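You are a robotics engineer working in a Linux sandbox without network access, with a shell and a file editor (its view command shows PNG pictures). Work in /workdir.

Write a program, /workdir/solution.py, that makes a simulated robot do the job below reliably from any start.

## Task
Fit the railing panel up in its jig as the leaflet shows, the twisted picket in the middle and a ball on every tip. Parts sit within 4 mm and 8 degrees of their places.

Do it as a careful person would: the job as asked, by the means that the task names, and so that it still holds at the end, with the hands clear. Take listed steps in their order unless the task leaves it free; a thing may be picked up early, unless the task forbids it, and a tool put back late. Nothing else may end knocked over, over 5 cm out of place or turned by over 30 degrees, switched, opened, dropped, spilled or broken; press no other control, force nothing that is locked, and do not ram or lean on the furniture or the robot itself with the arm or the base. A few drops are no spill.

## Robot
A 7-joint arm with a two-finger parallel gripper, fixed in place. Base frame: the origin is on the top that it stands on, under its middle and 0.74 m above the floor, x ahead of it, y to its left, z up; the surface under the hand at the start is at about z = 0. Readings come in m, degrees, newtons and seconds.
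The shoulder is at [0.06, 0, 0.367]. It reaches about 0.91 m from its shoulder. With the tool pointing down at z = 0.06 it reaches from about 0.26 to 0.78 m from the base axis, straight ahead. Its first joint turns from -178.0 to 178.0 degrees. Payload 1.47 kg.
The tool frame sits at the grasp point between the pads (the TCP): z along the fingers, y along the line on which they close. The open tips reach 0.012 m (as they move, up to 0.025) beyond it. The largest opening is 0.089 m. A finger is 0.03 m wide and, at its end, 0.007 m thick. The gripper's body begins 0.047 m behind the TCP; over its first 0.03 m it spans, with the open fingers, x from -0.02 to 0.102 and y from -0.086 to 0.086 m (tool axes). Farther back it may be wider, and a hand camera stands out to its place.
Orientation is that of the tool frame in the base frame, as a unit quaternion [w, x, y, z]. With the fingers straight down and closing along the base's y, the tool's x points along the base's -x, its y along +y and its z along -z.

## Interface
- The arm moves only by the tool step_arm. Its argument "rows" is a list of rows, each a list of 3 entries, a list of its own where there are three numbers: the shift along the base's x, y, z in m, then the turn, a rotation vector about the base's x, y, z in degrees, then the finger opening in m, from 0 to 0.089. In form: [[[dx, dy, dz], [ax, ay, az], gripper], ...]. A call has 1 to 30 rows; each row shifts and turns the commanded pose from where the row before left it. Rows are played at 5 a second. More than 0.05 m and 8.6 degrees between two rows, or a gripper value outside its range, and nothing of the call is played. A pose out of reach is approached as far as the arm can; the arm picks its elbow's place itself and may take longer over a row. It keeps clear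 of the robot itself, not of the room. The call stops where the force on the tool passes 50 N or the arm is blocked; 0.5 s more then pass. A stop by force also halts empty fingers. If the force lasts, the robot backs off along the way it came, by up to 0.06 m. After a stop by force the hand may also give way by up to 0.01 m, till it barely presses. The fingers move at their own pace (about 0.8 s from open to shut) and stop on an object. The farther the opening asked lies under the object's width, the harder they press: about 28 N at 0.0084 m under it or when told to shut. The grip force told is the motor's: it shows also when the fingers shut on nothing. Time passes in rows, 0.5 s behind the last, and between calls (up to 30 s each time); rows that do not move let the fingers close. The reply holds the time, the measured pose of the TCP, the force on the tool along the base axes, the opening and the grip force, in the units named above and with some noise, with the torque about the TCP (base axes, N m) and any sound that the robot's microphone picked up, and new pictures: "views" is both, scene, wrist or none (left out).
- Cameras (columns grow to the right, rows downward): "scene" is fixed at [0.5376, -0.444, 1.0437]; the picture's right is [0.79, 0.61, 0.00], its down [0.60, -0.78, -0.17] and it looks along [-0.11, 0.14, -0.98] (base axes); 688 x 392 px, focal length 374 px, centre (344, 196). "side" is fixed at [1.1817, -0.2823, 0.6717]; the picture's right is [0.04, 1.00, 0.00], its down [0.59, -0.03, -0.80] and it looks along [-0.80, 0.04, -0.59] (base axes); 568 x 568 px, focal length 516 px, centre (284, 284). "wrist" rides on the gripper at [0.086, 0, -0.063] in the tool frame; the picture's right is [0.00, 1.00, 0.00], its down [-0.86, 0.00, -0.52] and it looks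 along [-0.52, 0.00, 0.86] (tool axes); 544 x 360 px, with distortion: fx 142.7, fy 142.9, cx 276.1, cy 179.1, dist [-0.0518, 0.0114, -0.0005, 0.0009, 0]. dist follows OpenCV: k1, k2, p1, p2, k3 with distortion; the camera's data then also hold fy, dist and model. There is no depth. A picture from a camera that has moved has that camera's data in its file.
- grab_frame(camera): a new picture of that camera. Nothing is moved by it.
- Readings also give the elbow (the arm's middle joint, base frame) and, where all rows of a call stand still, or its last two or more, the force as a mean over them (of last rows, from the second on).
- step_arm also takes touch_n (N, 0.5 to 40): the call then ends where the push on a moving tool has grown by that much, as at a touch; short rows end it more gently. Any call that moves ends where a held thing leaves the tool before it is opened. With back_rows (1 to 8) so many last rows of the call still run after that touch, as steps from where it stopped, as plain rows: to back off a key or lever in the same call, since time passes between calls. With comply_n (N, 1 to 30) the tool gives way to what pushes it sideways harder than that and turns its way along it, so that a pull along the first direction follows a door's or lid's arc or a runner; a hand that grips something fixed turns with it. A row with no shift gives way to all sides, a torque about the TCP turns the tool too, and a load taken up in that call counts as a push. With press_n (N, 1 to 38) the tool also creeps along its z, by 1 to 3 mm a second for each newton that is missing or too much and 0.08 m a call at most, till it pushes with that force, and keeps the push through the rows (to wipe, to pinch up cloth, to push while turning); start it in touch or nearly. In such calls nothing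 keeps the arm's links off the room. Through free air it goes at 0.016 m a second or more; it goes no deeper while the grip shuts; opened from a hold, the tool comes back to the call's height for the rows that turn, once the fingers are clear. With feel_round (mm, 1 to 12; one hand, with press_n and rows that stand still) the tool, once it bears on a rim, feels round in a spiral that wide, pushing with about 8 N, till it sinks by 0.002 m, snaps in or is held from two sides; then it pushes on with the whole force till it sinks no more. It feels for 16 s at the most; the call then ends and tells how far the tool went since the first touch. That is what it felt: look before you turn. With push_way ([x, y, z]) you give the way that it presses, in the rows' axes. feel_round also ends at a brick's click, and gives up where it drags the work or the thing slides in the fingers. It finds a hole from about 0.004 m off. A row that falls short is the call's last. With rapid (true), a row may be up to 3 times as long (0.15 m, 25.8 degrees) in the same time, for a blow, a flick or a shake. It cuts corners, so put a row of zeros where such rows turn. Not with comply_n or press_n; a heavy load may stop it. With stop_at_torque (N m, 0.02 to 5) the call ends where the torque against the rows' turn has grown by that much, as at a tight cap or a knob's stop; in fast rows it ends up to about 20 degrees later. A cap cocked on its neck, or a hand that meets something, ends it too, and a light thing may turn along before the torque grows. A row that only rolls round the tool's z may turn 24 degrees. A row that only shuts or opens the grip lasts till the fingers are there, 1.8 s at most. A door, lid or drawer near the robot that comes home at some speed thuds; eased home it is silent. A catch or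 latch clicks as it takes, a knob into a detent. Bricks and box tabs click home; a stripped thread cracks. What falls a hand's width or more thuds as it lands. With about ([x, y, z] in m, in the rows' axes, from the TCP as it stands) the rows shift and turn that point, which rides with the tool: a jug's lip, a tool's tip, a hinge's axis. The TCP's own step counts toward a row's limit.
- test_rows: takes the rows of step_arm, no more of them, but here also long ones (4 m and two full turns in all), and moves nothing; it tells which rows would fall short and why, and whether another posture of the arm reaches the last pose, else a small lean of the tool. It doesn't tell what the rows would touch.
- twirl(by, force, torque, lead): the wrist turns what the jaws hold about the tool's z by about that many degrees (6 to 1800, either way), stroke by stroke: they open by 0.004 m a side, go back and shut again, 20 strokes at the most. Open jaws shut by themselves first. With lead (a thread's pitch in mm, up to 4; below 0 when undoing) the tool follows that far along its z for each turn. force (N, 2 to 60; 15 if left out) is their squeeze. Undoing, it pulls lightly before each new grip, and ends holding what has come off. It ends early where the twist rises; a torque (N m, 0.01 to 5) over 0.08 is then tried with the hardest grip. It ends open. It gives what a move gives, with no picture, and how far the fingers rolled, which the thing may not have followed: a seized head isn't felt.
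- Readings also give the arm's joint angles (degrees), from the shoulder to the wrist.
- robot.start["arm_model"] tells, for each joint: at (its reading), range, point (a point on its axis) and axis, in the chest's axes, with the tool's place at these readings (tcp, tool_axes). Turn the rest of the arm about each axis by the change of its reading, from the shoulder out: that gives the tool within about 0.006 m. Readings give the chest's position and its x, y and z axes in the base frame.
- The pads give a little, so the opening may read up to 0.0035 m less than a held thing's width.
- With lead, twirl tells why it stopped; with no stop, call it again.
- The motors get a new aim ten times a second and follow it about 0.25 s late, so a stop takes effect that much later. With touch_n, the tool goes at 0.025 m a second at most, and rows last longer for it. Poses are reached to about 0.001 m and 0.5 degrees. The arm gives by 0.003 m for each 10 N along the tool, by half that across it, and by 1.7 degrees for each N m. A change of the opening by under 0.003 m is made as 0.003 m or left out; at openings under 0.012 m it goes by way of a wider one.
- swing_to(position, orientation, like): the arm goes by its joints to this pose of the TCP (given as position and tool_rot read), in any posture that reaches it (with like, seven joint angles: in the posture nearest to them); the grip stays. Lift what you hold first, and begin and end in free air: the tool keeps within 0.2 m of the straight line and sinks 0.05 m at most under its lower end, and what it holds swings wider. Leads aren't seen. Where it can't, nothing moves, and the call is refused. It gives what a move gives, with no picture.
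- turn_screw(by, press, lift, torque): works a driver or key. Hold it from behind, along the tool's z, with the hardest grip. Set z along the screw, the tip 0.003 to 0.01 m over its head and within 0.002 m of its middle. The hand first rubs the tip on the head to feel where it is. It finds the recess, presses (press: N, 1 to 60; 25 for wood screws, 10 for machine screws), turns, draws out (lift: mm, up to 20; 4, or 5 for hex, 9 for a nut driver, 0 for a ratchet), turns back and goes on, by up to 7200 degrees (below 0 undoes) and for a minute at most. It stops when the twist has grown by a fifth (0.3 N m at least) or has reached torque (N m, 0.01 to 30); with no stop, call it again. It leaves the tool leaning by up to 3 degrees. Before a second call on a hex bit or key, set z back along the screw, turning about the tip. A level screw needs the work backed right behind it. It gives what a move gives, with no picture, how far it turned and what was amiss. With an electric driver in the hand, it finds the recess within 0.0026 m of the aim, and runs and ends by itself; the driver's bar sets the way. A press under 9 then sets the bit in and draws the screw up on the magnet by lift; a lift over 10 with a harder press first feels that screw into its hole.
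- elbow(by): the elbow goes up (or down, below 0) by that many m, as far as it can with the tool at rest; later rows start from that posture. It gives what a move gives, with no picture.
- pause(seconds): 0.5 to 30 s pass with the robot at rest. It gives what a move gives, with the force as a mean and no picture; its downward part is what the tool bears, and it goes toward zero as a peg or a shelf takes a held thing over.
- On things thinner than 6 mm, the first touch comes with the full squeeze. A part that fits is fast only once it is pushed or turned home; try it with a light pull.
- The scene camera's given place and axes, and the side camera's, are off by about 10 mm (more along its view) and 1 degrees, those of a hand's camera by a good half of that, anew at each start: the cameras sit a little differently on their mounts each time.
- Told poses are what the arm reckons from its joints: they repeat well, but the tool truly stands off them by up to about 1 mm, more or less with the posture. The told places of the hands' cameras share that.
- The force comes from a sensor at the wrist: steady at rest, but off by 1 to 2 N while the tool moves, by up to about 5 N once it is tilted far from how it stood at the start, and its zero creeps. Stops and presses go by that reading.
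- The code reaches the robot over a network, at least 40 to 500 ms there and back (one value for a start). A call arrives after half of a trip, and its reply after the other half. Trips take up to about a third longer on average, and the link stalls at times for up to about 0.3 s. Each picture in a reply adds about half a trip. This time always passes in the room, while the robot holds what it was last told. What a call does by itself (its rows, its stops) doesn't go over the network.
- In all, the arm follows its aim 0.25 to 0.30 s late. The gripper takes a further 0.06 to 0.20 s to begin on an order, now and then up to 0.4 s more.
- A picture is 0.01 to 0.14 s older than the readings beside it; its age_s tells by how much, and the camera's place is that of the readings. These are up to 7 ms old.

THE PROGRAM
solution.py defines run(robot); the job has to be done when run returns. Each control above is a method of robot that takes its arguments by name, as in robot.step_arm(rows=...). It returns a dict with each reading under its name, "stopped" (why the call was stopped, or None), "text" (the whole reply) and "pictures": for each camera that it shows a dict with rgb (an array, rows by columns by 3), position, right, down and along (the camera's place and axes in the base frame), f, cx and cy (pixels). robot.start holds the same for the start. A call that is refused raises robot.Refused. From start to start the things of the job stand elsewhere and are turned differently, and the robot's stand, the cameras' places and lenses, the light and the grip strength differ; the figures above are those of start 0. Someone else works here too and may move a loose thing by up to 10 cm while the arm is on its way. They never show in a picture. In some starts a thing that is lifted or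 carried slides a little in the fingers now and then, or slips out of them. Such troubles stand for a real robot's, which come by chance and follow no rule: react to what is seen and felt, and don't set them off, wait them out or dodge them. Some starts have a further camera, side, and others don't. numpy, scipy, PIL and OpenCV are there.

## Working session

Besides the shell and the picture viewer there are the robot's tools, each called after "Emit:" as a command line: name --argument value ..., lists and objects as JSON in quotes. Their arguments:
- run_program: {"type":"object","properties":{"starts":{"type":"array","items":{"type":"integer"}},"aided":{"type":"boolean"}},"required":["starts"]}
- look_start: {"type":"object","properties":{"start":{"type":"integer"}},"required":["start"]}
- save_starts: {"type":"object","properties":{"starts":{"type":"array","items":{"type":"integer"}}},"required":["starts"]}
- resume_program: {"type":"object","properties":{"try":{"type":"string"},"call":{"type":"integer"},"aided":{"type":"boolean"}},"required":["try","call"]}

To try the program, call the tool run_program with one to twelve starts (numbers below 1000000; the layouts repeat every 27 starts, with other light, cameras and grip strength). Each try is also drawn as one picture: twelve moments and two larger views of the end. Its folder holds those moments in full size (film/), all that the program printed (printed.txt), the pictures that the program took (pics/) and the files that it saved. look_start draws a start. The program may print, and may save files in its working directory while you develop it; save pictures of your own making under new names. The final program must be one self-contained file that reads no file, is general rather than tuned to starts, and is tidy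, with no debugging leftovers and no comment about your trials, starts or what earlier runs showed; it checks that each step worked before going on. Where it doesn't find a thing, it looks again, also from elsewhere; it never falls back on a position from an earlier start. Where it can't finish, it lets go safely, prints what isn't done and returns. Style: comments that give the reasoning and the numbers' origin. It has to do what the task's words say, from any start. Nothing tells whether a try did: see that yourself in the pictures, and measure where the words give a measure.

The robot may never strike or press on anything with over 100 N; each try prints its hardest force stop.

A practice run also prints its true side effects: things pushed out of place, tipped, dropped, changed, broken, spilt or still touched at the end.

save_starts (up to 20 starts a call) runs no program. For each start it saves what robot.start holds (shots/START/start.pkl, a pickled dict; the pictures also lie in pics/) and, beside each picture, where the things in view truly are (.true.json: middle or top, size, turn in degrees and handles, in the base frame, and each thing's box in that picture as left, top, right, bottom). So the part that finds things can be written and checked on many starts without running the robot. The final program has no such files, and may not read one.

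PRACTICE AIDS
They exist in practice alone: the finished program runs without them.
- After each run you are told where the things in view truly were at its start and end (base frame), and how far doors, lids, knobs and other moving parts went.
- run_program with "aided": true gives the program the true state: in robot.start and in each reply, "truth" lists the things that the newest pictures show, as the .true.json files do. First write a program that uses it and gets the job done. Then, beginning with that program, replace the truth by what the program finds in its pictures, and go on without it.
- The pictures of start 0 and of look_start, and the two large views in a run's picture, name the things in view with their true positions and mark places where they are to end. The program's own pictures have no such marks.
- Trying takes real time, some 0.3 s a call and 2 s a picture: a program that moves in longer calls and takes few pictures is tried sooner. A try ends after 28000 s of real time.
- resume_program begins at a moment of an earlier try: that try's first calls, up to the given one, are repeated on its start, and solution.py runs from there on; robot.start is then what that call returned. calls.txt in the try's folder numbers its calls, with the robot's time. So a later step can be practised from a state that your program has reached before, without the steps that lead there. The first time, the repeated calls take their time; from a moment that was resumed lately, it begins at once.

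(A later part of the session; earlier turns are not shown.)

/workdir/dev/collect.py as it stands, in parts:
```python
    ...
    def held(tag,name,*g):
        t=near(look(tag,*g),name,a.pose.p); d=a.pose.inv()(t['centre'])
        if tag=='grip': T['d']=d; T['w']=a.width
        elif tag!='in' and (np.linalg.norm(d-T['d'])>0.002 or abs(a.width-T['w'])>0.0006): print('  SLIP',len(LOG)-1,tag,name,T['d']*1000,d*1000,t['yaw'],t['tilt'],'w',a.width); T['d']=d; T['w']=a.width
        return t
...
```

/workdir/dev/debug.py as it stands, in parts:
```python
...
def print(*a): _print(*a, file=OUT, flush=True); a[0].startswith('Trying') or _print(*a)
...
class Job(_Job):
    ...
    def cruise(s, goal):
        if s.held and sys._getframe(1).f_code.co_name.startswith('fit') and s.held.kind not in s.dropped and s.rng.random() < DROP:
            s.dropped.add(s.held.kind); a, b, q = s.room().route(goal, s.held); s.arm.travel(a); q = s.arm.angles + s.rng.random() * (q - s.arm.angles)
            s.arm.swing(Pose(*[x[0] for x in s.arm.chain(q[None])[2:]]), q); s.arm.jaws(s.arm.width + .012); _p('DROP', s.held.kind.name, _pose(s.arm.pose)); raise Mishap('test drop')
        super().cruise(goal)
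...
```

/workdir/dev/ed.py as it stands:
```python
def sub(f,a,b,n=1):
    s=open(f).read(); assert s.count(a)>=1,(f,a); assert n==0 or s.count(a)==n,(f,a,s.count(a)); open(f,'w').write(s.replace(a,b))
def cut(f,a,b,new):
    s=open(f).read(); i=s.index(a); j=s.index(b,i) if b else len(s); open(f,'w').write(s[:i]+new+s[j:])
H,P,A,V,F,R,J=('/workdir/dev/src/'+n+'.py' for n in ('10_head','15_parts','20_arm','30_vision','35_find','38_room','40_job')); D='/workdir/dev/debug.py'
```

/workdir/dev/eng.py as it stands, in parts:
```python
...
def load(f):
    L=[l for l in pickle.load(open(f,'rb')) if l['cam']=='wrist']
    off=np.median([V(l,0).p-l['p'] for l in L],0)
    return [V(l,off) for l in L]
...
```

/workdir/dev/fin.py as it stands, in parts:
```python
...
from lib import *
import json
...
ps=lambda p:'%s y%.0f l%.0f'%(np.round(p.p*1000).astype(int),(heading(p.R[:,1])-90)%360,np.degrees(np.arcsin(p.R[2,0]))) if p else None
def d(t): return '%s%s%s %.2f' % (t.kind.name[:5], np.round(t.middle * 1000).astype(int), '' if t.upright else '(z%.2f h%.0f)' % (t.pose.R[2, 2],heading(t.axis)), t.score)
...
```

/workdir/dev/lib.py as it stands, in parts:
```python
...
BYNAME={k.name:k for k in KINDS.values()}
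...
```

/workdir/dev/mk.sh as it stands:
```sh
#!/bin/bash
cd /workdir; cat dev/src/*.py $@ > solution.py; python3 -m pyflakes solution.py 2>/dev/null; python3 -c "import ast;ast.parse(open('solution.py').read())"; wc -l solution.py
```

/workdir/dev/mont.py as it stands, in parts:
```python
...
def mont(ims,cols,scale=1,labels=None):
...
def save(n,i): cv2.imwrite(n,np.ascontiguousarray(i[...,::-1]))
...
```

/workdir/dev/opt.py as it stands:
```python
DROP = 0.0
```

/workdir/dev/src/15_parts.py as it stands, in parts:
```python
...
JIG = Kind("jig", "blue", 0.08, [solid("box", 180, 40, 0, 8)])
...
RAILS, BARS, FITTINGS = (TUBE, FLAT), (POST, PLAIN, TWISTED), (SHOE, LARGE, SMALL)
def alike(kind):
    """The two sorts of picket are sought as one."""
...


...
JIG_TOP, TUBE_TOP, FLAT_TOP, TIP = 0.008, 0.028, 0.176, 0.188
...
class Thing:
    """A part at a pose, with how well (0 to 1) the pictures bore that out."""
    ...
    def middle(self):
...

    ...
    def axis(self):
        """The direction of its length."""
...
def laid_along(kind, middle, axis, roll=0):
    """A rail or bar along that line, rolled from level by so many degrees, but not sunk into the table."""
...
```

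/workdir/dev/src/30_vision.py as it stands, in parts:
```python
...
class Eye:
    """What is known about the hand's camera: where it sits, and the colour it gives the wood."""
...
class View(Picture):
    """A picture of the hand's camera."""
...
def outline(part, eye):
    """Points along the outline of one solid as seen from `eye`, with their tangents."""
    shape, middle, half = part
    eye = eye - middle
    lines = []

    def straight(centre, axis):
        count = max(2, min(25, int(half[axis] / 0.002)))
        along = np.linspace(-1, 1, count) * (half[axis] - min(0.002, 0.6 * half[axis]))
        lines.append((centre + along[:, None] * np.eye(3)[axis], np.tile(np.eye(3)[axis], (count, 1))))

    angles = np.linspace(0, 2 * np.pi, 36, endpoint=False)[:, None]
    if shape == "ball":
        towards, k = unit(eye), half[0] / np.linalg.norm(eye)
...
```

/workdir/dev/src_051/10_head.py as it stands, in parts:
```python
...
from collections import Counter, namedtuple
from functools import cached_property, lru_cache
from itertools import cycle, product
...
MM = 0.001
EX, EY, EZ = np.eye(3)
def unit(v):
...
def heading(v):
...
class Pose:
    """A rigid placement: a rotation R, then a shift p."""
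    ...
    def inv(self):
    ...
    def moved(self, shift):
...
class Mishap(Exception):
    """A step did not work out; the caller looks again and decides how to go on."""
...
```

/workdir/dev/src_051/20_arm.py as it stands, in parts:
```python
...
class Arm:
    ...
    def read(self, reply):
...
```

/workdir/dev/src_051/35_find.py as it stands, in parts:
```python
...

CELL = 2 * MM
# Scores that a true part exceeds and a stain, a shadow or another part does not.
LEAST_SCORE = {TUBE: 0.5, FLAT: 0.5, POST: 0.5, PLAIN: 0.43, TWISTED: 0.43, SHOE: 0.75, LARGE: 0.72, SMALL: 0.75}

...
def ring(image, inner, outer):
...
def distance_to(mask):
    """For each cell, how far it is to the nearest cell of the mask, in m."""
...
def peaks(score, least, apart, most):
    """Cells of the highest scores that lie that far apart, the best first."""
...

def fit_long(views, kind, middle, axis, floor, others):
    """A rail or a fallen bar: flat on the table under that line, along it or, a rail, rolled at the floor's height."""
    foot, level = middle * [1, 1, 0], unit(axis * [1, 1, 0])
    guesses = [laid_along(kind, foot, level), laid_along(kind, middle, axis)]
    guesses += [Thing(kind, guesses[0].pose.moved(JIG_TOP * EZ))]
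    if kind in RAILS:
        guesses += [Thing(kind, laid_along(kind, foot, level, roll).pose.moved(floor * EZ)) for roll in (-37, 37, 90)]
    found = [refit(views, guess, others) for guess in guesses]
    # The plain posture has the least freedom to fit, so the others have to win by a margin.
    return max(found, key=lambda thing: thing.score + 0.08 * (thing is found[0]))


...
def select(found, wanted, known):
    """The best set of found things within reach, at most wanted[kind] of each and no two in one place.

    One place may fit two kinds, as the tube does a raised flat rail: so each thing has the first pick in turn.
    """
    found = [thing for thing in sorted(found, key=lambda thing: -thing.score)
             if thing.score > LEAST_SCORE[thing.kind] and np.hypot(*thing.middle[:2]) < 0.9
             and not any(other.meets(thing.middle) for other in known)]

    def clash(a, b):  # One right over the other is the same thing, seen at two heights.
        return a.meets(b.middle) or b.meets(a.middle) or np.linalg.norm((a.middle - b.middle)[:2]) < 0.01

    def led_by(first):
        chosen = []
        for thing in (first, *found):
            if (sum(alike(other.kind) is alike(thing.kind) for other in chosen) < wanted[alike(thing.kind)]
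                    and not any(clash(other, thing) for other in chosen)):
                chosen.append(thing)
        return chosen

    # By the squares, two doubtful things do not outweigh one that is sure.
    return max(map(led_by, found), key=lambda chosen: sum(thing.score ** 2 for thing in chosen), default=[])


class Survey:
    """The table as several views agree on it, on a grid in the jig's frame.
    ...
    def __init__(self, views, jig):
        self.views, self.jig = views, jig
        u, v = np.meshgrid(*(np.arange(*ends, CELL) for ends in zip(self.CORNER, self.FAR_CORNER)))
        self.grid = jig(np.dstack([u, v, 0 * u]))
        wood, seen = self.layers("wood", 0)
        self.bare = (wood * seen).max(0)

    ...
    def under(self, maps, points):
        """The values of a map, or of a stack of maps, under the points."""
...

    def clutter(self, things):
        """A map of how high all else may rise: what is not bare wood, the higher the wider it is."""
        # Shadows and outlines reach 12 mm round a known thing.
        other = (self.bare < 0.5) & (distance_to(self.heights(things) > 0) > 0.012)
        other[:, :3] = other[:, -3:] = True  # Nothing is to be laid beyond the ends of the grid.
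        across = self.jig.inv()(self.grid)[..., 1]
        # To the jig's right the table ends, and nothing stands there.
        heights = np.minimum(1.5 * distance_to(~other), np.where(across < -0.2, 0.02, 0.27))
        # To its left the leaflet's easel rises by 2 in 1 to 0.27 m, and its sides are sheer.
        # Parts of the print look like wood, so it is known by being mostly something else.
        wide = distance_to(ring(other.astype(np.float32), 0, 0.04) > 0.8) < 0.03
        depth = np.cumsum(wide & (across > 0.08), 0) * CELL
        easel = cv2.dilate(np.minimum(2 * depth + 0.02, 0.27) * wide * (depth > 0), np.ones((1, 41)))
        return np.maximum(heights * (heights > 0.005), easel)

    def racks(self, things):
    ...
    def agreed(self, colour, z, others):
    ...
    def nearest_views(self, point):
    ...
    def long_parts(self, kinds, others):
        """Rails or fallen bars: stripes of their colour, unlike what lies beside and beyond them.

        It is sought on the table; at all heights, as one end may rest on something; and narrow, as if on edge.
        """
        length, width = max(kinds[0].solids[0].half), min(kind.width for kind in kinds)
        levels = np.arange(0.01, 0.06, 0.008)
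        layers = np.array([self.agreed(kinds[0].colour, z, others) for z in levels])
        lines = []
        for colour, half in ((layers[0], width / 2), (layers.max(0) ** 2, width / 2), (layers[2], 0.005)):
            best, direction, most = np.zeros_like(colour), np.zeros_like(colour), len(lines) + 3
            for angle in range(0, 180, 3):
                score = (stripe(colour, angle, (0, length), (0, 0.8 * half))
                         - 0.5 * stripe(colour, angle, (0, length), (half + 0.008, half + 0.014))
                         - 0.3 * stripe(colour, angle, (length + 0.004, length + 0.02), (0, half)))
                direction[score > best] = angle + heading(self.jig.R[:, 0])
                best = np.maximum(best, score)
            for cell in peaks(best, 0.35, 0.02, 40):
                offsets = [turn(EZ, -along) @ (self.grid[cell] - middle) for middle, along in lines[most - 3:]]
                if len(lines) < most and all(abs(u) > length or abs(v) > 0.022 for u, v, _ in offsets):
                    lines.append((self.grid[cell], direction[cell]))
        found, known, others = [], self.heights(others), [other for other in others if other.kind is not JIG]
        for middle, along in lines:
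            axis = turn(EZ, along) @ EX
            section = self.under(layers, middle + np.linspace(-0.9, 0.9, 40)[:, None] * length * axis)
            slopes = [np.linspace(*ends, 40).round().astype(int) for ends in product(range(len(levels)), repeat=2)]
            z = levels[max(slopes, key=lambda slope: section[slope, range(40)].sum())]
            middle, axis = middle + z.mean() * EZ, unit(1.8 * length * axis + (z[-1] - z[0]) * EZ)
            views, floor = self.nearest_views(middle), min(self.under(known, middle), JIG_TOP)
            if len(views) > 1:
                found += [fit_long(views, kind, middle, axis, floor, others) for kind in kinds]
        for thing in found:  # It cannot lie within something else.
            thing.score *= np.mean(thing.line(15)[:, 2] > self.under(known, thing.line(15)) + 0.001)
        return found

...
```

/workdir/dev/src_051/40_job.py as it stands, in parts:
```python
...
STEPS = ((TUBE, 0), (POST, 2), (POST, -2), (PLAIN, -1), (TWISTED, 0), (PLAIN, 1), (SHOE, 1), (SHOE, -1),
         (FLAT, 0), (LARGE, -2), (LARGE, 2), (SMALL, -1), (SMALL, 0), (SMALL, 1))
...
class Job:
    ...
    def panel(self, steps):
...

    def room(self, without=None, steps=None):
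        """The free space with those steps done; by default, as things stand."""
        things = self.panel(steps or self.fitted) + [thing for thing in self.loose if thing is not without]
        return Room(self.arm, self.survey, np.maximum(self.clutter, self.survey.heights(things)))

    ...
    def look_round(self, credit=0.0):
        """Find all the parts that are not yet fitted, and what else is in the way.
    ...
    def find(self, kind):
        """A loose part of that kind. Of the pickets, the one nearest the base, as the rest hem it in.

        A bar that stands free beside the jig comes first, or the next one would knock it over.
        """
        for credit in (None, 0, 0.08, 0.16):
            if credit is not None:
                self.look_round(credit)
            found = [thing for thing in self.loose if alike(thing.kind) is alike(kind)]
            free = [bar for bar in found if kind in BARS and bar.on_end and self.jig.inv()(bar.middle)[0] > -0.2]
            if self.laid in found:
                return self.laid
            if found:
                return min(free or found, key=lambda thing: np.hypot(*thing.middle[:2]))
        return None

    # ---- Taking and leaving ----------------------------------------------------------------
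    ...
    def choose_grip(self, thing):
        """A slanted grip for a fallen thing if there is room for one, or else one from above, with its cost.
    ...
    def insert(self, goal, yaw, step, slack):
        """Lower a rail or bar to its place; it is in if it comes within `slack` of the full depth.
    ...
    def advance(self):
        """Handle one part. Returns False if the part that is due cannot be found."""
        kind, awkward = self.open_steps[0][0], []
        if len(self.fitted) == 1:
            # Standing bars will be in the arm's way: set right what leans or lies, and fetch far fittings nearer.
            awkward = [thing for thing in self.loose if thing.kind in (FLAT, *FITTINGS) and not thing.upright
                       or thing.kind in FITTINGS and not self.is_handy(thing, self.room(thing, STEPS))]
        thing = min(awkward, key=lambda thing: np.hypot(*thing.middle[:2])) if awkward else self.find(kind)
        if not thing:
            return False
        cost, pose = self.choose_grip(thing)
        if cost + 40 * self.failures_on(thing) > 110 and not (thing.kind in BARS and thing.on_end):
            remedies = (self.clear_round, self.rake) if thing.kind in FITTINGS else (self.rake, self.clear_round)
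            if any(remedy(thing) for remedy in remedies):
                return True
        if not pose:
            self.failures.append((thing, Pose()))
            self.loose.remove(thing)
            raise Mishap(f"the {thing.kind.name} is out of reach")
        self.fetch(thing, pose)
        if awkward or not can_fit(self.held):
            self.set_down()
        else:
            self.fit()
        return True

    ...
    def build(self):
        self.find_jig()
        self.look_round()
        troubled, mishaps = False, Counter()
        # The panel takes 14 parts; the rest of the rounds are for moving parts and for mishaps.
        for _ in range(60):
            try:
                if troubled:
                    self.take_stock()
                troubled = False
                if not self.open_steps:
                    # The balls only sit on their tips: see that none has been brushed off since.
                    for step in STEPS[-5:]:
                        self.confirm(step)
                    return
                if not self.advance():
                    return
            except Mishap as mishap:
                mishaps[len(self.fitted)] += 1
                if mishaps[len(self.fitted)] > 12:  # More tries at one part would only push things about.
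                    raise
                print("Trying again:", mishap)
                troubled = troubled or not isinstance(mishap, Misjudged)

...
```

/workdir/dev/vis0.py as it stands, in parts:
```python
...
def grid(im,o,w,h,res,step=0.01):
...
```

```bash
cd /workdir/dev; export OMP_NUM_THREADS=1; cat > /tmp/e.py <<'E'
import sys; sys.path.insert(0,'/workdir/dev')
from ed import *
sub(F,"self.agreed(kinds[0].colour, z, others) for z in levels","self.agreed(kinds[-1].colour, z, others) for z in levels")
sub(F,'''        for thing in found:  # It cannot lie within something else.
            thing.score *= np.mean(thing.line(15)[:, 2] > self.under(known, thing.line(15)) + 0.001)
''','''        around = ring(np.maximum(self.bare, known > 0), 0.02, 0.035)
        for thing in found:  # It cannot lie within something else; a stripe with no wood near it is the leaflet's print.
            line = thing.line(15)
            thing.around = self.under(around, line).mean()
            thing.score *= np.mean(line[:, 2] > self.under(known, line) + 0.001)
''')
E
python3 /tmp/e.py; cat > t69.py <<'E'
# replay rounds of 051 and list the long candidates with the wood round them
from fin import *
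import lib
def mkjob(run,L):
    c=pickle.load(open(f'/workdir/runs/{run}/cal.pkl','rb'))
    J=Job(Rb); eye=J.eye=Eye(Pose(L[0]['p'],L[0]['R']),L[0]['pic']); eye.mount=Pose(*c['mount']); eye.wood=c['wood']; J.jig=Pose(*c['jig']); J.jig_views=[]; J.first_clutter=np.zeros((400,510)); J.arm.rise=lambda *a:None
    mk=lambda i: View(eye,L[i]['pic'],L[i]['p'],L[i]['g'])
    def rnd(i,credit=0):
        J.fitted={s for s in STEPS if (s[0].name,s[1]) in L[i]['fitted']}; J.loose=[Thing(BYNAME[n],Pose(p,R)) for n,p,R in L[i]['loose']]
        J.look_from=lambda *a:[mk(j) for j in range(i,i+8)]; J.look_round(credit)
    return J,mk,rnd
if __name__=='__main__':
    L=pickle.load(open('/tmp/l051.pkl','rb')); J,mk,rnd=mkjob('051_start226',L)
    _lp=Survey.long_parts
    def lp(s,*a):
        r=_lp(s,*a)
        for t in r:
            if t.score>.3: print('     cand',d(t),'around %.2f'%t.around)
        return r
    Survey.long_parts=lp
    for i in (0,81,100,110):
        rnd(i); print(i,'; '.join(d(t) for t in J.loose if t.kind not in FITTINGS))
        if i==81:
            t=J.loose[-1]; c,p=J.choose_grip(t); print(d(t),c,ps(p))
E
python3 t69.py
```

```text
     cand tube [ 470 -421   10] 0.58 around 0.68
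     cand flat [ 470 -423   17] 0.81 around 0.69
     cand tube [ 429 -265   25](z0.82 h-0) 0.59 around 1.00
     cand flat [ 429 -260   28](z0.83 h-0) 0.41 around 1.00
     cand tube [ 470 -421   10] 0.57 around 0.68
     cand flat [ 470 -423   17] 0.81 around 0.69
     cand tube [ 429 -265   25](z0.82 h-0) 0.59 around 1.00
     cand flat [ 429 -260   28](z0.83 h-0) 0.41 around 1.00
     cand tube [ 470 -421   10] 0.57 around 0.68
     cand flat [ 470 -423   17] 0.81 around 0.69
     cand tube [ 429 -265   25](z0.82 h-0) 0.59 around 1.00
     cand flat [ 428 -250   15](z-0.12 h-0) 0.45 around 0.97
     cand tube [473 -91  36] 0.37 around 0.20
0 plain[ 169 -273   96] 0.86; end p[ 169 -374   99] 0.86; twist[ 169 -222   96] 0.74; plain[ 168 -172   99] 0.52; end p[ 566 -192   91] 0.84; flat [ 470 -423   17] 0.81; tube [ 429 -265   25](z0.82 h-0) 0.59
     cand plain[ 322 -145    6](z0.00 h13) 0.32 around 0.45
     cand twist[ 324 -146    8](z0.00 h13) 0.49 around 0.45
     cand plain[559 -90   6](z0.00 h13) 0.36 around 0.47
     cand twist[559 -91   8](z0.00 h13) 0.49 around 0.48
81 flat [ 471 -422   17] 1.01; plain[ 170 -273   96] 0.89; twist[559 -91   8](z0.00 h13) 0.49
twist[559 -91   8](z0.00 h13) 0.49 inf None
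     cand plain[979  89   6](z0.00 h89) 0.57 around 0.44
     cand twist[977  88   8](z0.00 h89) 0.61 around 0.47
     cand plain[ 489 -314   28](z0.22 h108) 0.54 around 0.98
     cand twist[ 489 -313   29](z0.22 h108) 0.58 around 0.98
     cand twist[ 501 -363    8](z0.00 h114) 0.32 around 0.95
100 flat [ 471 -422   17] 0.85; twist[ 489 -313   29](z0.22 h108) 0.58
     cand twist[559 -85   8](z0.00 h14) 0.53 around 0.48
     cand plain[ 489 -313   30](z0.23 h108) 0.58 around 0.98
     cand twist[ 489 -313   30](z0.21 h108) 0.65 around 0.98
     cand twist[559 -85   8](z0.00 h14) 0.53 around 0.48
110 flat [ 471 -422   17] 0.89; twist[ 489 -313   30](z0.21 h108) 0.65; twist[559 -85   8](z0.00 h14) 0.53
```

```bash
cd /workdir/dev; export OMP_NUM_THREADS=1; cat > /tmp/e.py <<'E'
import sys; sys.path.insert(0,'/workdir/dev')
from ed import *
sub(F,'''        around = ring(np.maximum(self.bare, known > 0), 0.02, 0.035)
        for thing in found:  # It cannot lie within something else; a stripe with no wood near it is the leaflet's print.
            line = thing.line(15)
            thing.around = self.under(around, line).mean()
            thing.score *= np.mean(line[:, 2] > self.under(known, line) + 0.001)
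''','''        for thing in found:  # It cannot lie within something else.
            thing.score *= np.mean(thing.line(15)[:, 2] > self.under(np.maximum(known, easel), thing.line(15)) + 0.001)
''')
sub(F,'''    def clutter(self, things):
        """A map of how high all else may rise: what is not bare wood, the higher the wider it is."""
        # Shadows and outlines reach 12 mm round a known thing.
        other = (self.bare < 0.5) & (distance_to(self.heights(things) > 0) > 0.012)
        other[:, :3] = other[:, -3:] = True  # Nothing is to be laid beyond the ends of the grid.
        across = self.jig.inv()(self.grid)[..., 1]
        # To the jig's right the table ends, and nothing stands there.
        heights = np.minimum(1.5 * distance_to(~other), np.where(across < -0.2, 0.02, 0.27))
        # To its left the leaflet's easel rises by 2 in 1 to 0.27 m, and its sides are sheer.
        # Parts of the print look like wood, so it is known by being mostly something else.
        wide = distance_to(ring(other.astype(np.float32), 0, 0.04) > 0.8) < 0.03
        depth = np.cumsum(wide & (across > 0.08), 0) * CELL
        easel = cv2.dilate(np.minimum(2 * depth + 0.02, 0.27) * wide * (depth > 0), np.ones((1, 41)))
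        return np.maximum(heights * (heights > 0.005), easel)
''','''    def unexplained(self, things):
        """Cells that are neither bare wood nor one of the things, whose shadows and outlines reach 12 mm."""
        other = (self.bare < 0.5) & (distance_to(self.heights(things) > 0) > 0.012)
        other[:, :3] = other[:, -3:] = True  # Nothing is to be laid beyond the ends of the grid.
        return other

    def easel(self, things):
        """A map of the leaflet's easel to the jig's left. It rises by 2 in 1 to 0.27 m, and its sides are sheer."""
        # Parts of the print look like wood, so it is known by being mostly something else.
        wide = distance_to(ring(self.unexplained(things).astype(np.float32), 0, 0.04) > 0.8) < 0.03
        depth = np.cumsum(wide & (self.across > 0.08), 0) * CELL
        return cv2.dilate(np.minimum(2 * depth + 0.02, 0.27) * wide * (depth > 0), np.ones((1, 41)))

    def clutter(self, things):
        """A map of how high all else may rise: what is not bare wood, the higher the wider it is."""
        # To the jig's right the table ends, and nothing stands there.
        heights = np.minimum(1.5 * distance_to(~self.unexplained(things)), np.where(self.across < -0.2, 0.02, 0.27))
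        return np.maximum(heights * (heights > 0.005), self.easel(things))
''')
sub(F,'''        u, v = np.meshgrid(*(np.arange(*ends, CELL) for ends in zip(self.CORNER, self.FAR_CORNER)))
        self.grid = jig(np.dstack([u, v, 0 * u]))
''','''        along, self.across = np.meshgrid(*(np.arange(*ends, CELL) for ends in zip(self.CORNER, self.FAR_CORNER)))
        self.grid = jig(np.dstack([along, self.across, 0 * along]))
''')
sub(F,'''        lines = []
        for colour, half''','''        # The leaflet's print, its ledge and the table's far edges make stripes, too.
        lines, easel = [], self.easel(others)
        likely = (easel == 0) & (np.linalg.norm(self.grid, axis=2) < REACH)
        for colour, half''')
sub(F,"for cell in peaks(best, 0.35, 0.02, 40):","for cell in peaks(best * likely, 0.35, 0.02, 40):")
sub(F,"np.hypot(*thing.middle[:2]) < 0.9\n","np.hypot(*thing.middle[:2]) < REACH\n")
sub(F,"CELL = 2 * MM\n","CELL = 2 * MM\nREACH = 0.9  # from the base: not even leaning fingers get farther\n")
E
python3 /tmp/e.py; sed -i "s/,'around %.2f'%t.around//" t69.py; cat >> t69.py <<'E'
    S=J.survey; e=S.easel(J.panel(J.fitted)+J.loose); im=np.dstack([S.bare,S.bare,S.bare])*200; im[...,0]+=55*(e>0); im[...,2]*=1-.5*(e>0); save('/tmp/a.png',cv2.resize(im[::-1].astype(np.uint8),None,fx=2,fy=2))
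E
python3 t69.py
```

```text
     cand tube [ 470 -421   10] 0.58
     cand flat [ 470 -423   17] 0.81
     cand tube [ 429 -265   25](z0.82 h-0) 0.59
     cand flat [ 429 -260   28](z0.83 h-0) 0.41
     cand tube [ 470 -421   10] 0.57
     cand flat [ 470 -423   17] 0.81
     cand tube [ 429 -265   25](z0.82 h-0) 0.59
     cand flat [ 429 -260   28](z0.83 h-0) 0.41
     cand tube [ 470 -421   10] 0.57
     cand flat [ 470 -423   17] 0.81
     cand tube [ 429 -265   25](z0.82 h-0) 0.59
     cand flat [ 428 -250   15](z-0.12 h-0) 0.45
     cand flat [ 507 -278   19](z-0.03 h0) 0.30
0 plain[ 169 -273   96] 0.86; end p[ 169 -374   99] 0.86; twist[ 169 -222   96] 0.74; plain[ 168 -172   99] 0.52; end p[ 566 -192   91] 0.84; flat [ 470 -423   17] 0.81; tube [ 429 -265   25](z0.82 h-0) 0.59
81 flat [ 471 -422   17] 1.01; plain[ 170 -273   96] 0.89
large[ 449 -484   35] 0.79 0.0 [ 449 -484   35] y133 l0
     cand plain[ 489 -314   28](z0.22 h108) 0.54
     cand twist[ 489 -313   29](z0.22 h108) 0.58
     cand twist[ 501 -363    8](z0.00 h114) 0.32
100 flat [ 471 -422   17] 0.85; twist[ 489 -313   29](z0.22 h108) 0.58
     cand plain[ 489 -313   30](z0.23 h108) 0.58
     cand twist[ 489 -313   30](z0.21 h108) 0.65
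110 flat [ 471 -422   17] 0.89; twist[ 489 -313   30](z0.21 h108) 0.65
```

View /tmp/a.png

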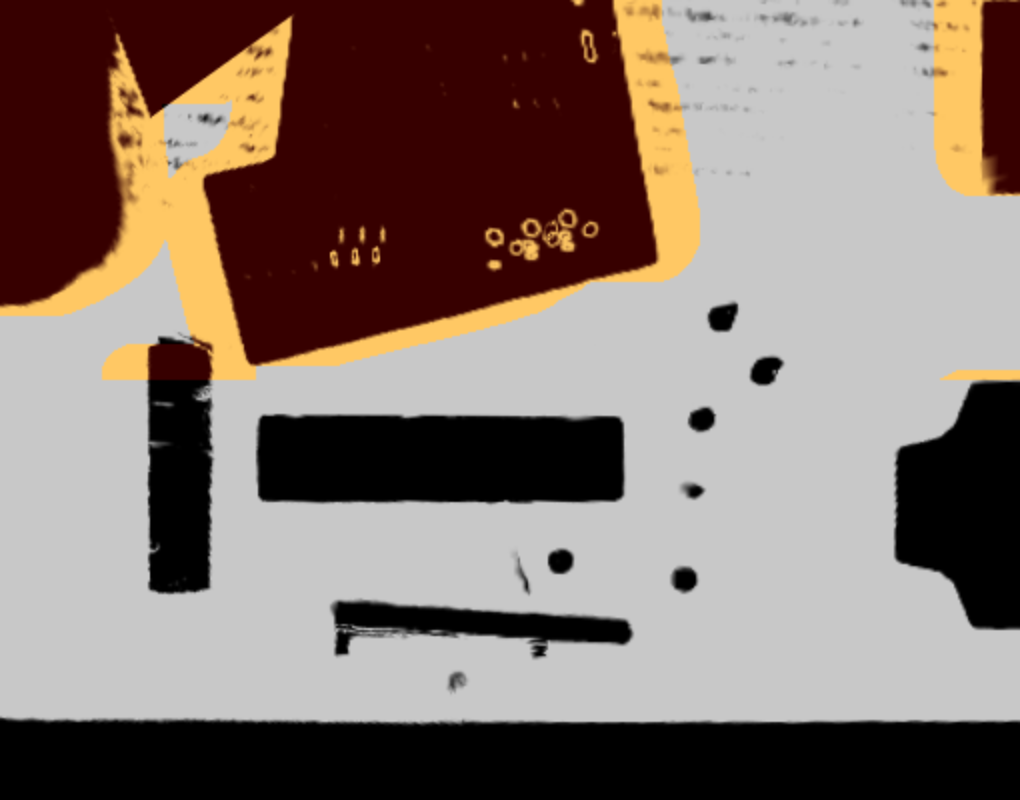

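```bash
cd /workdir/dev; export OMP_NUM_THREADS=1; cat > t70.py <<'E'
from t69 import *
L=pickle.load(open('/tmp/l051.pkl','rb')); J,mk,rnd=mkjob('051_start226',L)
_fl=fit_long
def spy(views,kind,middle,axis,*a):
    t=_fl(views,kind,middle,axis,*a); print('   line',np.round(middle*1000),'h%.0f z%.2f'%(heading(axis),axis[2]),d(t)); return t
lib.__dict__['fit_long']=spy
rnd(81); S=J.survey; oth=J.panel(J.fitted)+J.loose
ly=[S.agreed('bright iron',z,oth) for z in (.01,.026,.042)]; ly.append(np.max([S.agreed('bright iron',z,oth) for z in np.arange(.01,.06,.008)],0)**2)
save('/tmp/a.png',mont([(np.dstack([l[::-1][130:380,60:400]]*3)*255).astype(np.uint8) for l in ly],2,2))
E
python3 t70.py
```

```text
   line [ 469. -300.   11.] h174 z0.00 plain[ 475 -297    6](z0.00 h180) 0.50
   line [ 469. -300.   11.] h174 z0.00 twist[ 474 -297    8](z0.00 h180) 0.55
   line [ 521. -228.   11.] h-0 z0.00 plain[ 520 -231    6](z0.00 h-0) 0.44
   line [ 521. -228.   11.] h-0 z0.00 twist[ 521 -232    8](z0.00 h-0) 0.40
   line [ 337. -225.   11.] h-0 z0.00 plain[ 338 -231    6](z0.00 h-1) 0.51
   line [ 337. -225.   11.] h-0 z0.00 twist[ 338 -232    8](z0.00 h-1) 0.48
   line [ 469. -300.   11.] h174 z0.00 plain[ 475 -297    6](z0.00 h180) 0.50
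   line [ 469. -300.   11.] h174 z0.00 twist[ 474 -297    8](z0.00 h180) 0.55
   line [ 337. -227.   15.] h-0 z-0.05 plain[ 338 -231    6](z0.00 h-1) 0.51
   line [ 337. -227.   15.] h-0 z-0.05 twist[ 338 -232    8](z0.00 h-1) 0.49
   line [ 507. -366.   15.] h105 z0.05 plain[ 502 -355    6](z0.00 h109) 0.38
   line [ 507. -366.   15.] h105 z0.05 twist[ 502 -356    8](z0.00 h111) 0.37
   line [ 419. -300.   23.] h6 z0.15 plain[ 421 -297    6](z0.00 h-0) 0.38
   line [ 419. -300.   23.] h6 z0.15 twist[ 424 -296    8](z0.00 h-0) 0.49
   line [ 509. -364.   23.] h108 z0.15 plain[ 501 -355    6](z0.00 h109) 0.37
   line [ 509. -364.   23.] h108 z0.15 twist[ 502 -356    8](z0.00 h111) 0.37
   line [ 571. -102.   39.] h15 z-0.15 plain[560 -90   6](z0.00 h13) 0.36
   line [ 571. -102.   39.] h15 z-0.15 twist[559 -91   8](z0.00 h13) 0.49
```

View /tmp/a.png

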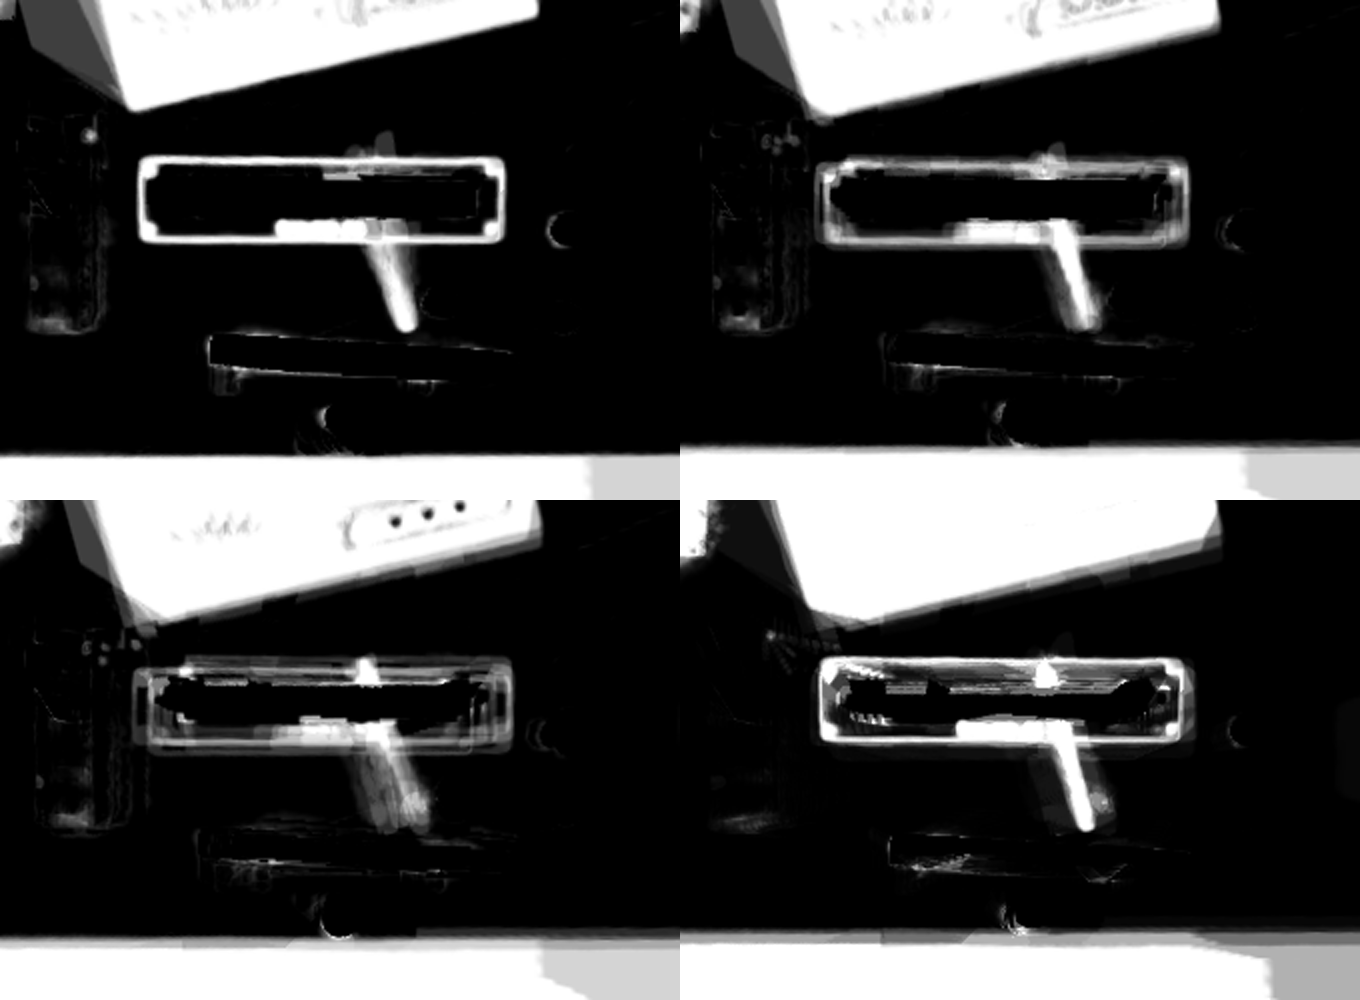

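```bash
cd /workdir/dev; export OMP_NUM_THREADS=1; cat > /tmp/e.py <<'E'
import sys; sys.path.insert(0,'/workdir/dev')
from ed import *
sub(F,'''def fit_long(views, kind, middle, axis, floor, others):
    """A rail or a fallen bar: flat on the table under that line, along it or, a rail, rolled at the floor's height."""
    foot, level = middle * [1, 1, 0], unit(axis * [1, 1, 0])
    guesses = [laid_along(kind, foot, level), laid_along(kind, middle, axis)]
    guesses += [Thing(kind, guesses[0].pose.moved(JIG_TOP * EZ))]
    if kind in RAILS:
        guesses += [Thing(kind, laid_along(kind, foot, level, roll).pose.moved(floor * EZ)) for roll in (-37, 37, 90)]
    found''','''def draped(thing, floor):
    """A long part that lies level on the table, lifted to rest as low as it can on floor(points), a height."""
    line = thing.line(61)
    along, heights = (line - thing.middle) @ thing.axis, floor(line)
    lift, slope = min((np.max(heights - slope * along), slope) for slope in np.linspace(-0.5, 0.5, 41))
    return laid_along(thing.kind, thing.middle + lift * EZ, unit(thing.axis + slope * EZ))


def fit_long(views, kind, middle, axis, floor, others):
    """A rail or a fallen bar: on the table under that line, along the line, across something or, a rail, rolled."""
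    foot, level = middle * [1, 1, 0], unit(axis * [1, 1, 0])
    guesses = [laid_along(kind, foot, level), laid_along(kind, middle, axis)]
    # Where it crosses a known thing its stripe is broken, which may have drawn the line's middle aside.
    across = [draped(laid_along(kind, foot + shift * level, level), floor) for shift in (0, -0.025, 0.025, -0.05, 0.05)]
    guesses += [guess for guess in across if guess.middle[2] > guesses[0].middle[2] + MM]
    if kind in RAILS:
        guesses += [Thing(kind, laid_along(kind, foot, level, roll).pose.moved(min(floor(foot), JIG_TOP) * EZ))
                    for roll in (-37, 37, 90)]
    found''')
sub(F,'''            views, floor = self.nearest_views(middle), min(self.under(known, middle), JIG_TOP)
            if len(views) > 1:
                found += [fit_long(views, kind, middle, axis, floor, others) for kind in kinds]
''','''            views = self.nearest_views(middle)
            if len(views) > 1:
                found += [fit_long(views, kind, middle, axis, floor, others) for kind in kinds]
''')
sub(F,'''        found, known, others = [], self.heights(others), [other for other in others if other.kind is not JIG]
''','''        floor = partial(self.under, self.heights([other for other in others if other.middle[2] < 0.06]))
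        found, known, others = [], self.heights(others), [other for other in others if other.kind is not JIG]
''')
sub(H,"import cached_property, lru_cache","import cached_property, lru_cache, partial")
E
python3 /tmp/e.py; time python3 t70.py
```

```text
   line [ 469. -300.   11.] h174 z0.00 plain[ 475 -297    6](z0.00 h180) 0.50
   line [ 469. -300.   11.] h174 z0.00 twist[ 474 -297    8](z0.00 h180) 0.55
   line [ 521. -228.   11.] h-0 z0.00 plain[ 520 -231    6](z0.00 h-0) 0.44
   line [ 521. -228.   11.] h-0 z0.00 twist[ 521 -232    8](z0.00 h-0) 0.40
   line [ 337. -225.   11.] h-0 z0.00 plain[ 338 -231    6](z0.00 h-1) 0.51
   line [ 337. -225.   11.] h-0 z0.00 twist[ 338 -232    8](z0.00 h-1) 0.48
   line [ 469. -300.   11.] h174 z0.00 plain[ 475 -297    6](z0.00 h180) 0.50
   line [ 469. -300.   11.] h174 z0.00 twist[ 474 -297    8](z0.00 h180) 0.55
   line [ 337. -227.   15.] h-0 z-0.05 plain[ 338 -231    6](z0.00 h-1) 0.51
   line [ 337. -227.   15.] h-0 z-0.05 twist[ 338 -232    8](z0.00 h-1) 0.49
   line [ 507. -366.   15.] h105 z0.05 plain[ 493 -311   29](z0.24 h106) 0.59
   line [ 507. -366.   15.] h105 z0.05 twist[ 493 -310   29](z0.23 h106) 0.67
   line [ 419. -300.   23.] h6 z0.15 plain[ 475 -298   14](z0.01 h0) 0.54
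   line [ 419. -300.   23.] h6 z0.15 twist[ 424 -296    8](z0.00 h-0) 0.49
   line [ 509. -364.   23.] h108 z0.15 plain[ 493 -311   29](z0.24 h106) 0.60
   line [ 509. -364.   23.] h108 z0.15 twist[ 493 -310   29](z0.23 h106) 0.68
   line [ 571. -102.   39.] h15 z-0.15 plain[560 -90   6](z0.00 h13) 0.36
   line [ 571. -102.   39.] h15 z-0.15 twist[559 -91   8](z0.00 h13) 0.49
real	0m19.288s
user	0m18.382s
sys	0m1.053s
```

```bash
cd /workdir/dev; export OMP_NUM_THREADS=1; cat > /tmp/e.py <<'E'
import sys; sys.path.insert(0,'/workdir/dev')
from ed import *
sub(F,'''        for thing in found:  # It cannot lie within something else.
            thing.score *= np.mean(thing.line(15)[:, 2] > self.under(np.maximum(known, easel), thing.line(15)) + 0.001)
''','''        for thing in found:
            line = thing.line(15)
            # It cannot lie within something else. The jig's lettering and rim pass for a bar with up to 0.55.
            thing.score *= np.mean(line[:, 2] > self.under(np.maximum(known, easel), line) + MM)
            thing.score -= 0.15 * (thing.kind in BARS) * np.isclose(floor(line), JIG_TOP).mean()
''')
sub(J,'''        A bar that stands free beside the jig comes first, or the next one would knock it over.
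        """
        for credit in (None, 0, 0.08, 0.16):
            if credit is not None:
                self.look_round(credit)
            found = [thing for thing in self.loose if alike(thing.kind) is alike(kind)]
            free = [bar for bar in found if kind in BARS and bar.on_end and self.jig.inv()(bar.middle)[0] > -0.2]
            if self.laid in found:
                return self.laid
            if found:
                return min(free or found, key=lambda thing: np.hypot(*thing.middle[:2]))
        return None
''','''        A bar that is out of its rack comes first, and a missing one is sought first: it may be in the next one's way.
        """
        wanted = sum(alike(other) is alike(kind) for other, _ in self.open_steps) if kind in BARS else 1
        for credit in (None, 0, 0.08, 0.16):
            if credit is not None:
                self.look_round(credit)
            found = [thing for thing in self.loose if alike(thing.kind) is alike(kind)]
            if len(found) >= (1 if credit else wanted) or self.laid in found:
                break
        if self.laid in found:
            return self.laid
        return min(found, key=lambda thing: (not self.is_stray(thing), np.hypot(*thing.middle[:2])), default=None)
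''')
sub(J,'''    def room(self, without''','''    def is_stray(self, thing):
        """Whether it is a bar out of the rack, which stands 0.26 m from the jig's middle towards the robot."""
        return thing.kind in BARS and not (thing.on_end and self.jig.inv()(thing.middle)[0] < -0.2)

    def room(self, without''')
sub(J,"        if len(self.fitted) == 1:\n","        if len(self.fitted) == 1 and not any(map(self.is_stray, self.loose)):\n")
sub(J,'''        troubled, mishaps = False, Counter()
        # The panel takes 14 parts; the rest of the rounds are for moving parts and for mishaps.
        for _ in range(60):
            try:
''','''        troubled, rounds = False, Counter()
        # A fallen part takes up to four rounds. More than four such tries would only push things about.
        while rounds[len(self.fitted)] < 16:
            rounds[len(self.fitted)] += 1
            try:
''')
sub(J,'''                mishaps[len(self.fitted)] += 1
                if mishaps[len(self.fitted)] > 12:  # More tries at one part would only push things about.
                    raise
''','')
E
python3 /tmp/e.py; sed -n '/def build/,/def withdraw/p' src/40_job.py; time python3 t69.py; grep -c FETCH ../runs/04[1-9]*/dbg.txt
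```

```text
    def build(self):
        self.find_jig()
        self.look_round()
        troubled, rounds = False, Counter()
        # A fallen part takes up to four rounds. More than four such tries would only push things about.
        while rounds[len(self.fitted)] < 16:
            rounds[len(self.fitted)] += 1
            try:
                if troubled:
                    self.take_stock()
                troubled = False
                if not self.open_steps:
                    # The balls only sit on their tips: see that none has been brushed off since.
                    for step in STEPS[-5:]:
                        self.confirm(step)
                    return
                if not self.advance():
                    return
            except Mishap as mishap:
                print("Trying again:", mishap)
                troubled = troubled or not isinstance(mishap, Misjudged)

    def withdraw(self):
     cand tube [ 470 -421   10] 0.58
     cand flat [ 471 -423   18] 0.80
     cand tube [ 429 -265   25](z0.82 h-0) 0.59
     cand flat [ 429 -260   28](z0.83 h-0) 0.41
     cand tube [ 470 -421   10] 0.57
     cand flat [ 470 -423   17] 0.81
     cand tube [ 429 -265   25](z0.82 h-0) 0.59
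     cand flat [ 429 -260   28](z0.83 h-0) 0.41
     cand tube [ 470 -421   10] 0.57
     cand flat [ 470 -423   17] 0.81
     cand tube [ 429 -265   25](z0.82 h-0) 0.59
     cand flat [ 428 -250   15](z-0.12 h-0) 0.45
     cand flat [ 507 -278   19](z-0.03 h0) 0.30
0 plain[ 169 -273   96] 0.86; end p[ 169 -374   99] 0.86; twist[ 169 -222   96] 0.74; plain[ 168 -172   99] 0.52; end p[ 566 -192   91] 0.84; flat [ 470 -423   17] 0.81; tube [ 429 -265   25](z0.82 h-0) 0.59
     cand plain[ 493 -311   29](z0.24 h106) 0.59
     cand twist[ 493 -310   29](z0.23 h106) 0.67
     cand plain[ 475 -298   14](z0.01 h0) 0.54
     cand plain[ 493 -311   29](z0.24 h106) 0.60
     cand twist[ 493 -310   29](z0.23 h106) 0.68
81 flat [ 471 -422   17] 1.01; plain[ 170 -273   96] 0.89; twist[ 493 -310   29](z0.23 h106) 0.68
twist[ 493 -310   29](z0.23 h106) 0.68 21.781655617963953 [ 494 -311   46] y286 l8
     cand plain[ 470 -284   27](z0.24 h10) 0.32
     cand plain[ 489 -314   28](z0.22 h108) 0.54
     cand twist[ 489 -313   29](z0.22 h108) 0.58
     cand plain[ 489 -314   28](z0.21 h108) 0.53
     cand twist[ 489 -313   29](z0.21 h108) 0.59
100 flat [ 471 -422   17] 0.85; twist[ 489 -313   29](z0.21 h108) 0.59
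     cand plain[ 473 -285   27](z0.17 h9) 0.40
     cand plain[ 489 -313   30](z0.23 h108) 0.58
     cand twist[ 489 -313   30](z0.22 h108) 0.65
     cand plain[ 489 -313   29](z0.22 h108) 0.56
     cand twist[ 489 -312   29](z0.22 h108) 0.61
110 flat [ 471 -422   17] 0.89; twist[ 489 -313   30](z0.22 h108) 0.65
../runs/041_start110/dbg.txt:20
../runs/041_start111/dbg.txt:19
../runs/041_start122/dbg.txt:24
../runs/041_start124/dbg.txt:24
../runs/041_start129/dbg.txt:17
../runs/041_start130/dbg.txt:18
../runs/042_start128/dbg.txt:16
../runs/042_start131/dbg.txt:18
../runs/042_start138/dbg.txt:17
../runs/042_start149/dbg.txt:28
../runs/042_start151/dbg.txt:21
../runs/042_start157/dbg.txt:19
../runs/045_start165/dbg.txt:19
../runs/045_start169/dbg.txt:17
../runs/045_start176/dbg.txt:17
../runs/045_start178/dbg.txt:23
../runs/045_start184/dbg.txt:18
../runs/045_start203/dbg.txt:18
../runs/049_start217/dbg.txt:18
../runs/049_start219/dbg.txt:20
../runs/049_start226/dbg.txt:60
../runs/049_start230/dbg.txt:19
real	1m29.213s
user	1m28.033s
sys	0m1.126s
```

```bash
cd /workdir/dev; export OMP_NUM_THREADS=1; cat > /tmp/e.py <<'E'
import sys; sys.path.insert(0,'/workdir/dev')
from ed import *
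sub(F,"np.isclose(floor(line), JIG_TOP).mean()","np.mean(np.abs(floor(line) - JIG_TOP) < 0.003)")
sub(J,'''                troubled = troubled or not isinstance(mishap, Misjudged)
''','''                troubled = troubled or not isinstance(mishap, Misjudged)
        raise Mishap("too many tries at one part")
''')
sub(J,'''                if not self.advance():
                    return
''','''                if not self.advance():
                    print("Stopped: the next part is nowhere to be seen")
                    return
''')
E
python3 /tmp/e.py
python3 - <<'E'
s=open('debug.py').read()
s=s.replace("and s.rng.random() < DROP:","and s.rng.random() < DROP * (2 if s.held.kind in BARS else 1):").replace("q = s.arm.angles + s.rng.random() * (q - s.arm.angles)","q = s.arm.angles + min(1, 1.6 * s.rng.random()) * (q - s.arm.angles)")
open('debug.py','w').write(s)
E
echo "DROP = 0.3" > opt.py; ./mk.sh dev/opt.py dev/debug.py; rm -f /tmp/l226.pkl; df -h /workdir | tail -1
```

```text
2115 solution.py
/dev/vda        252G   15G   68G  18% /
```

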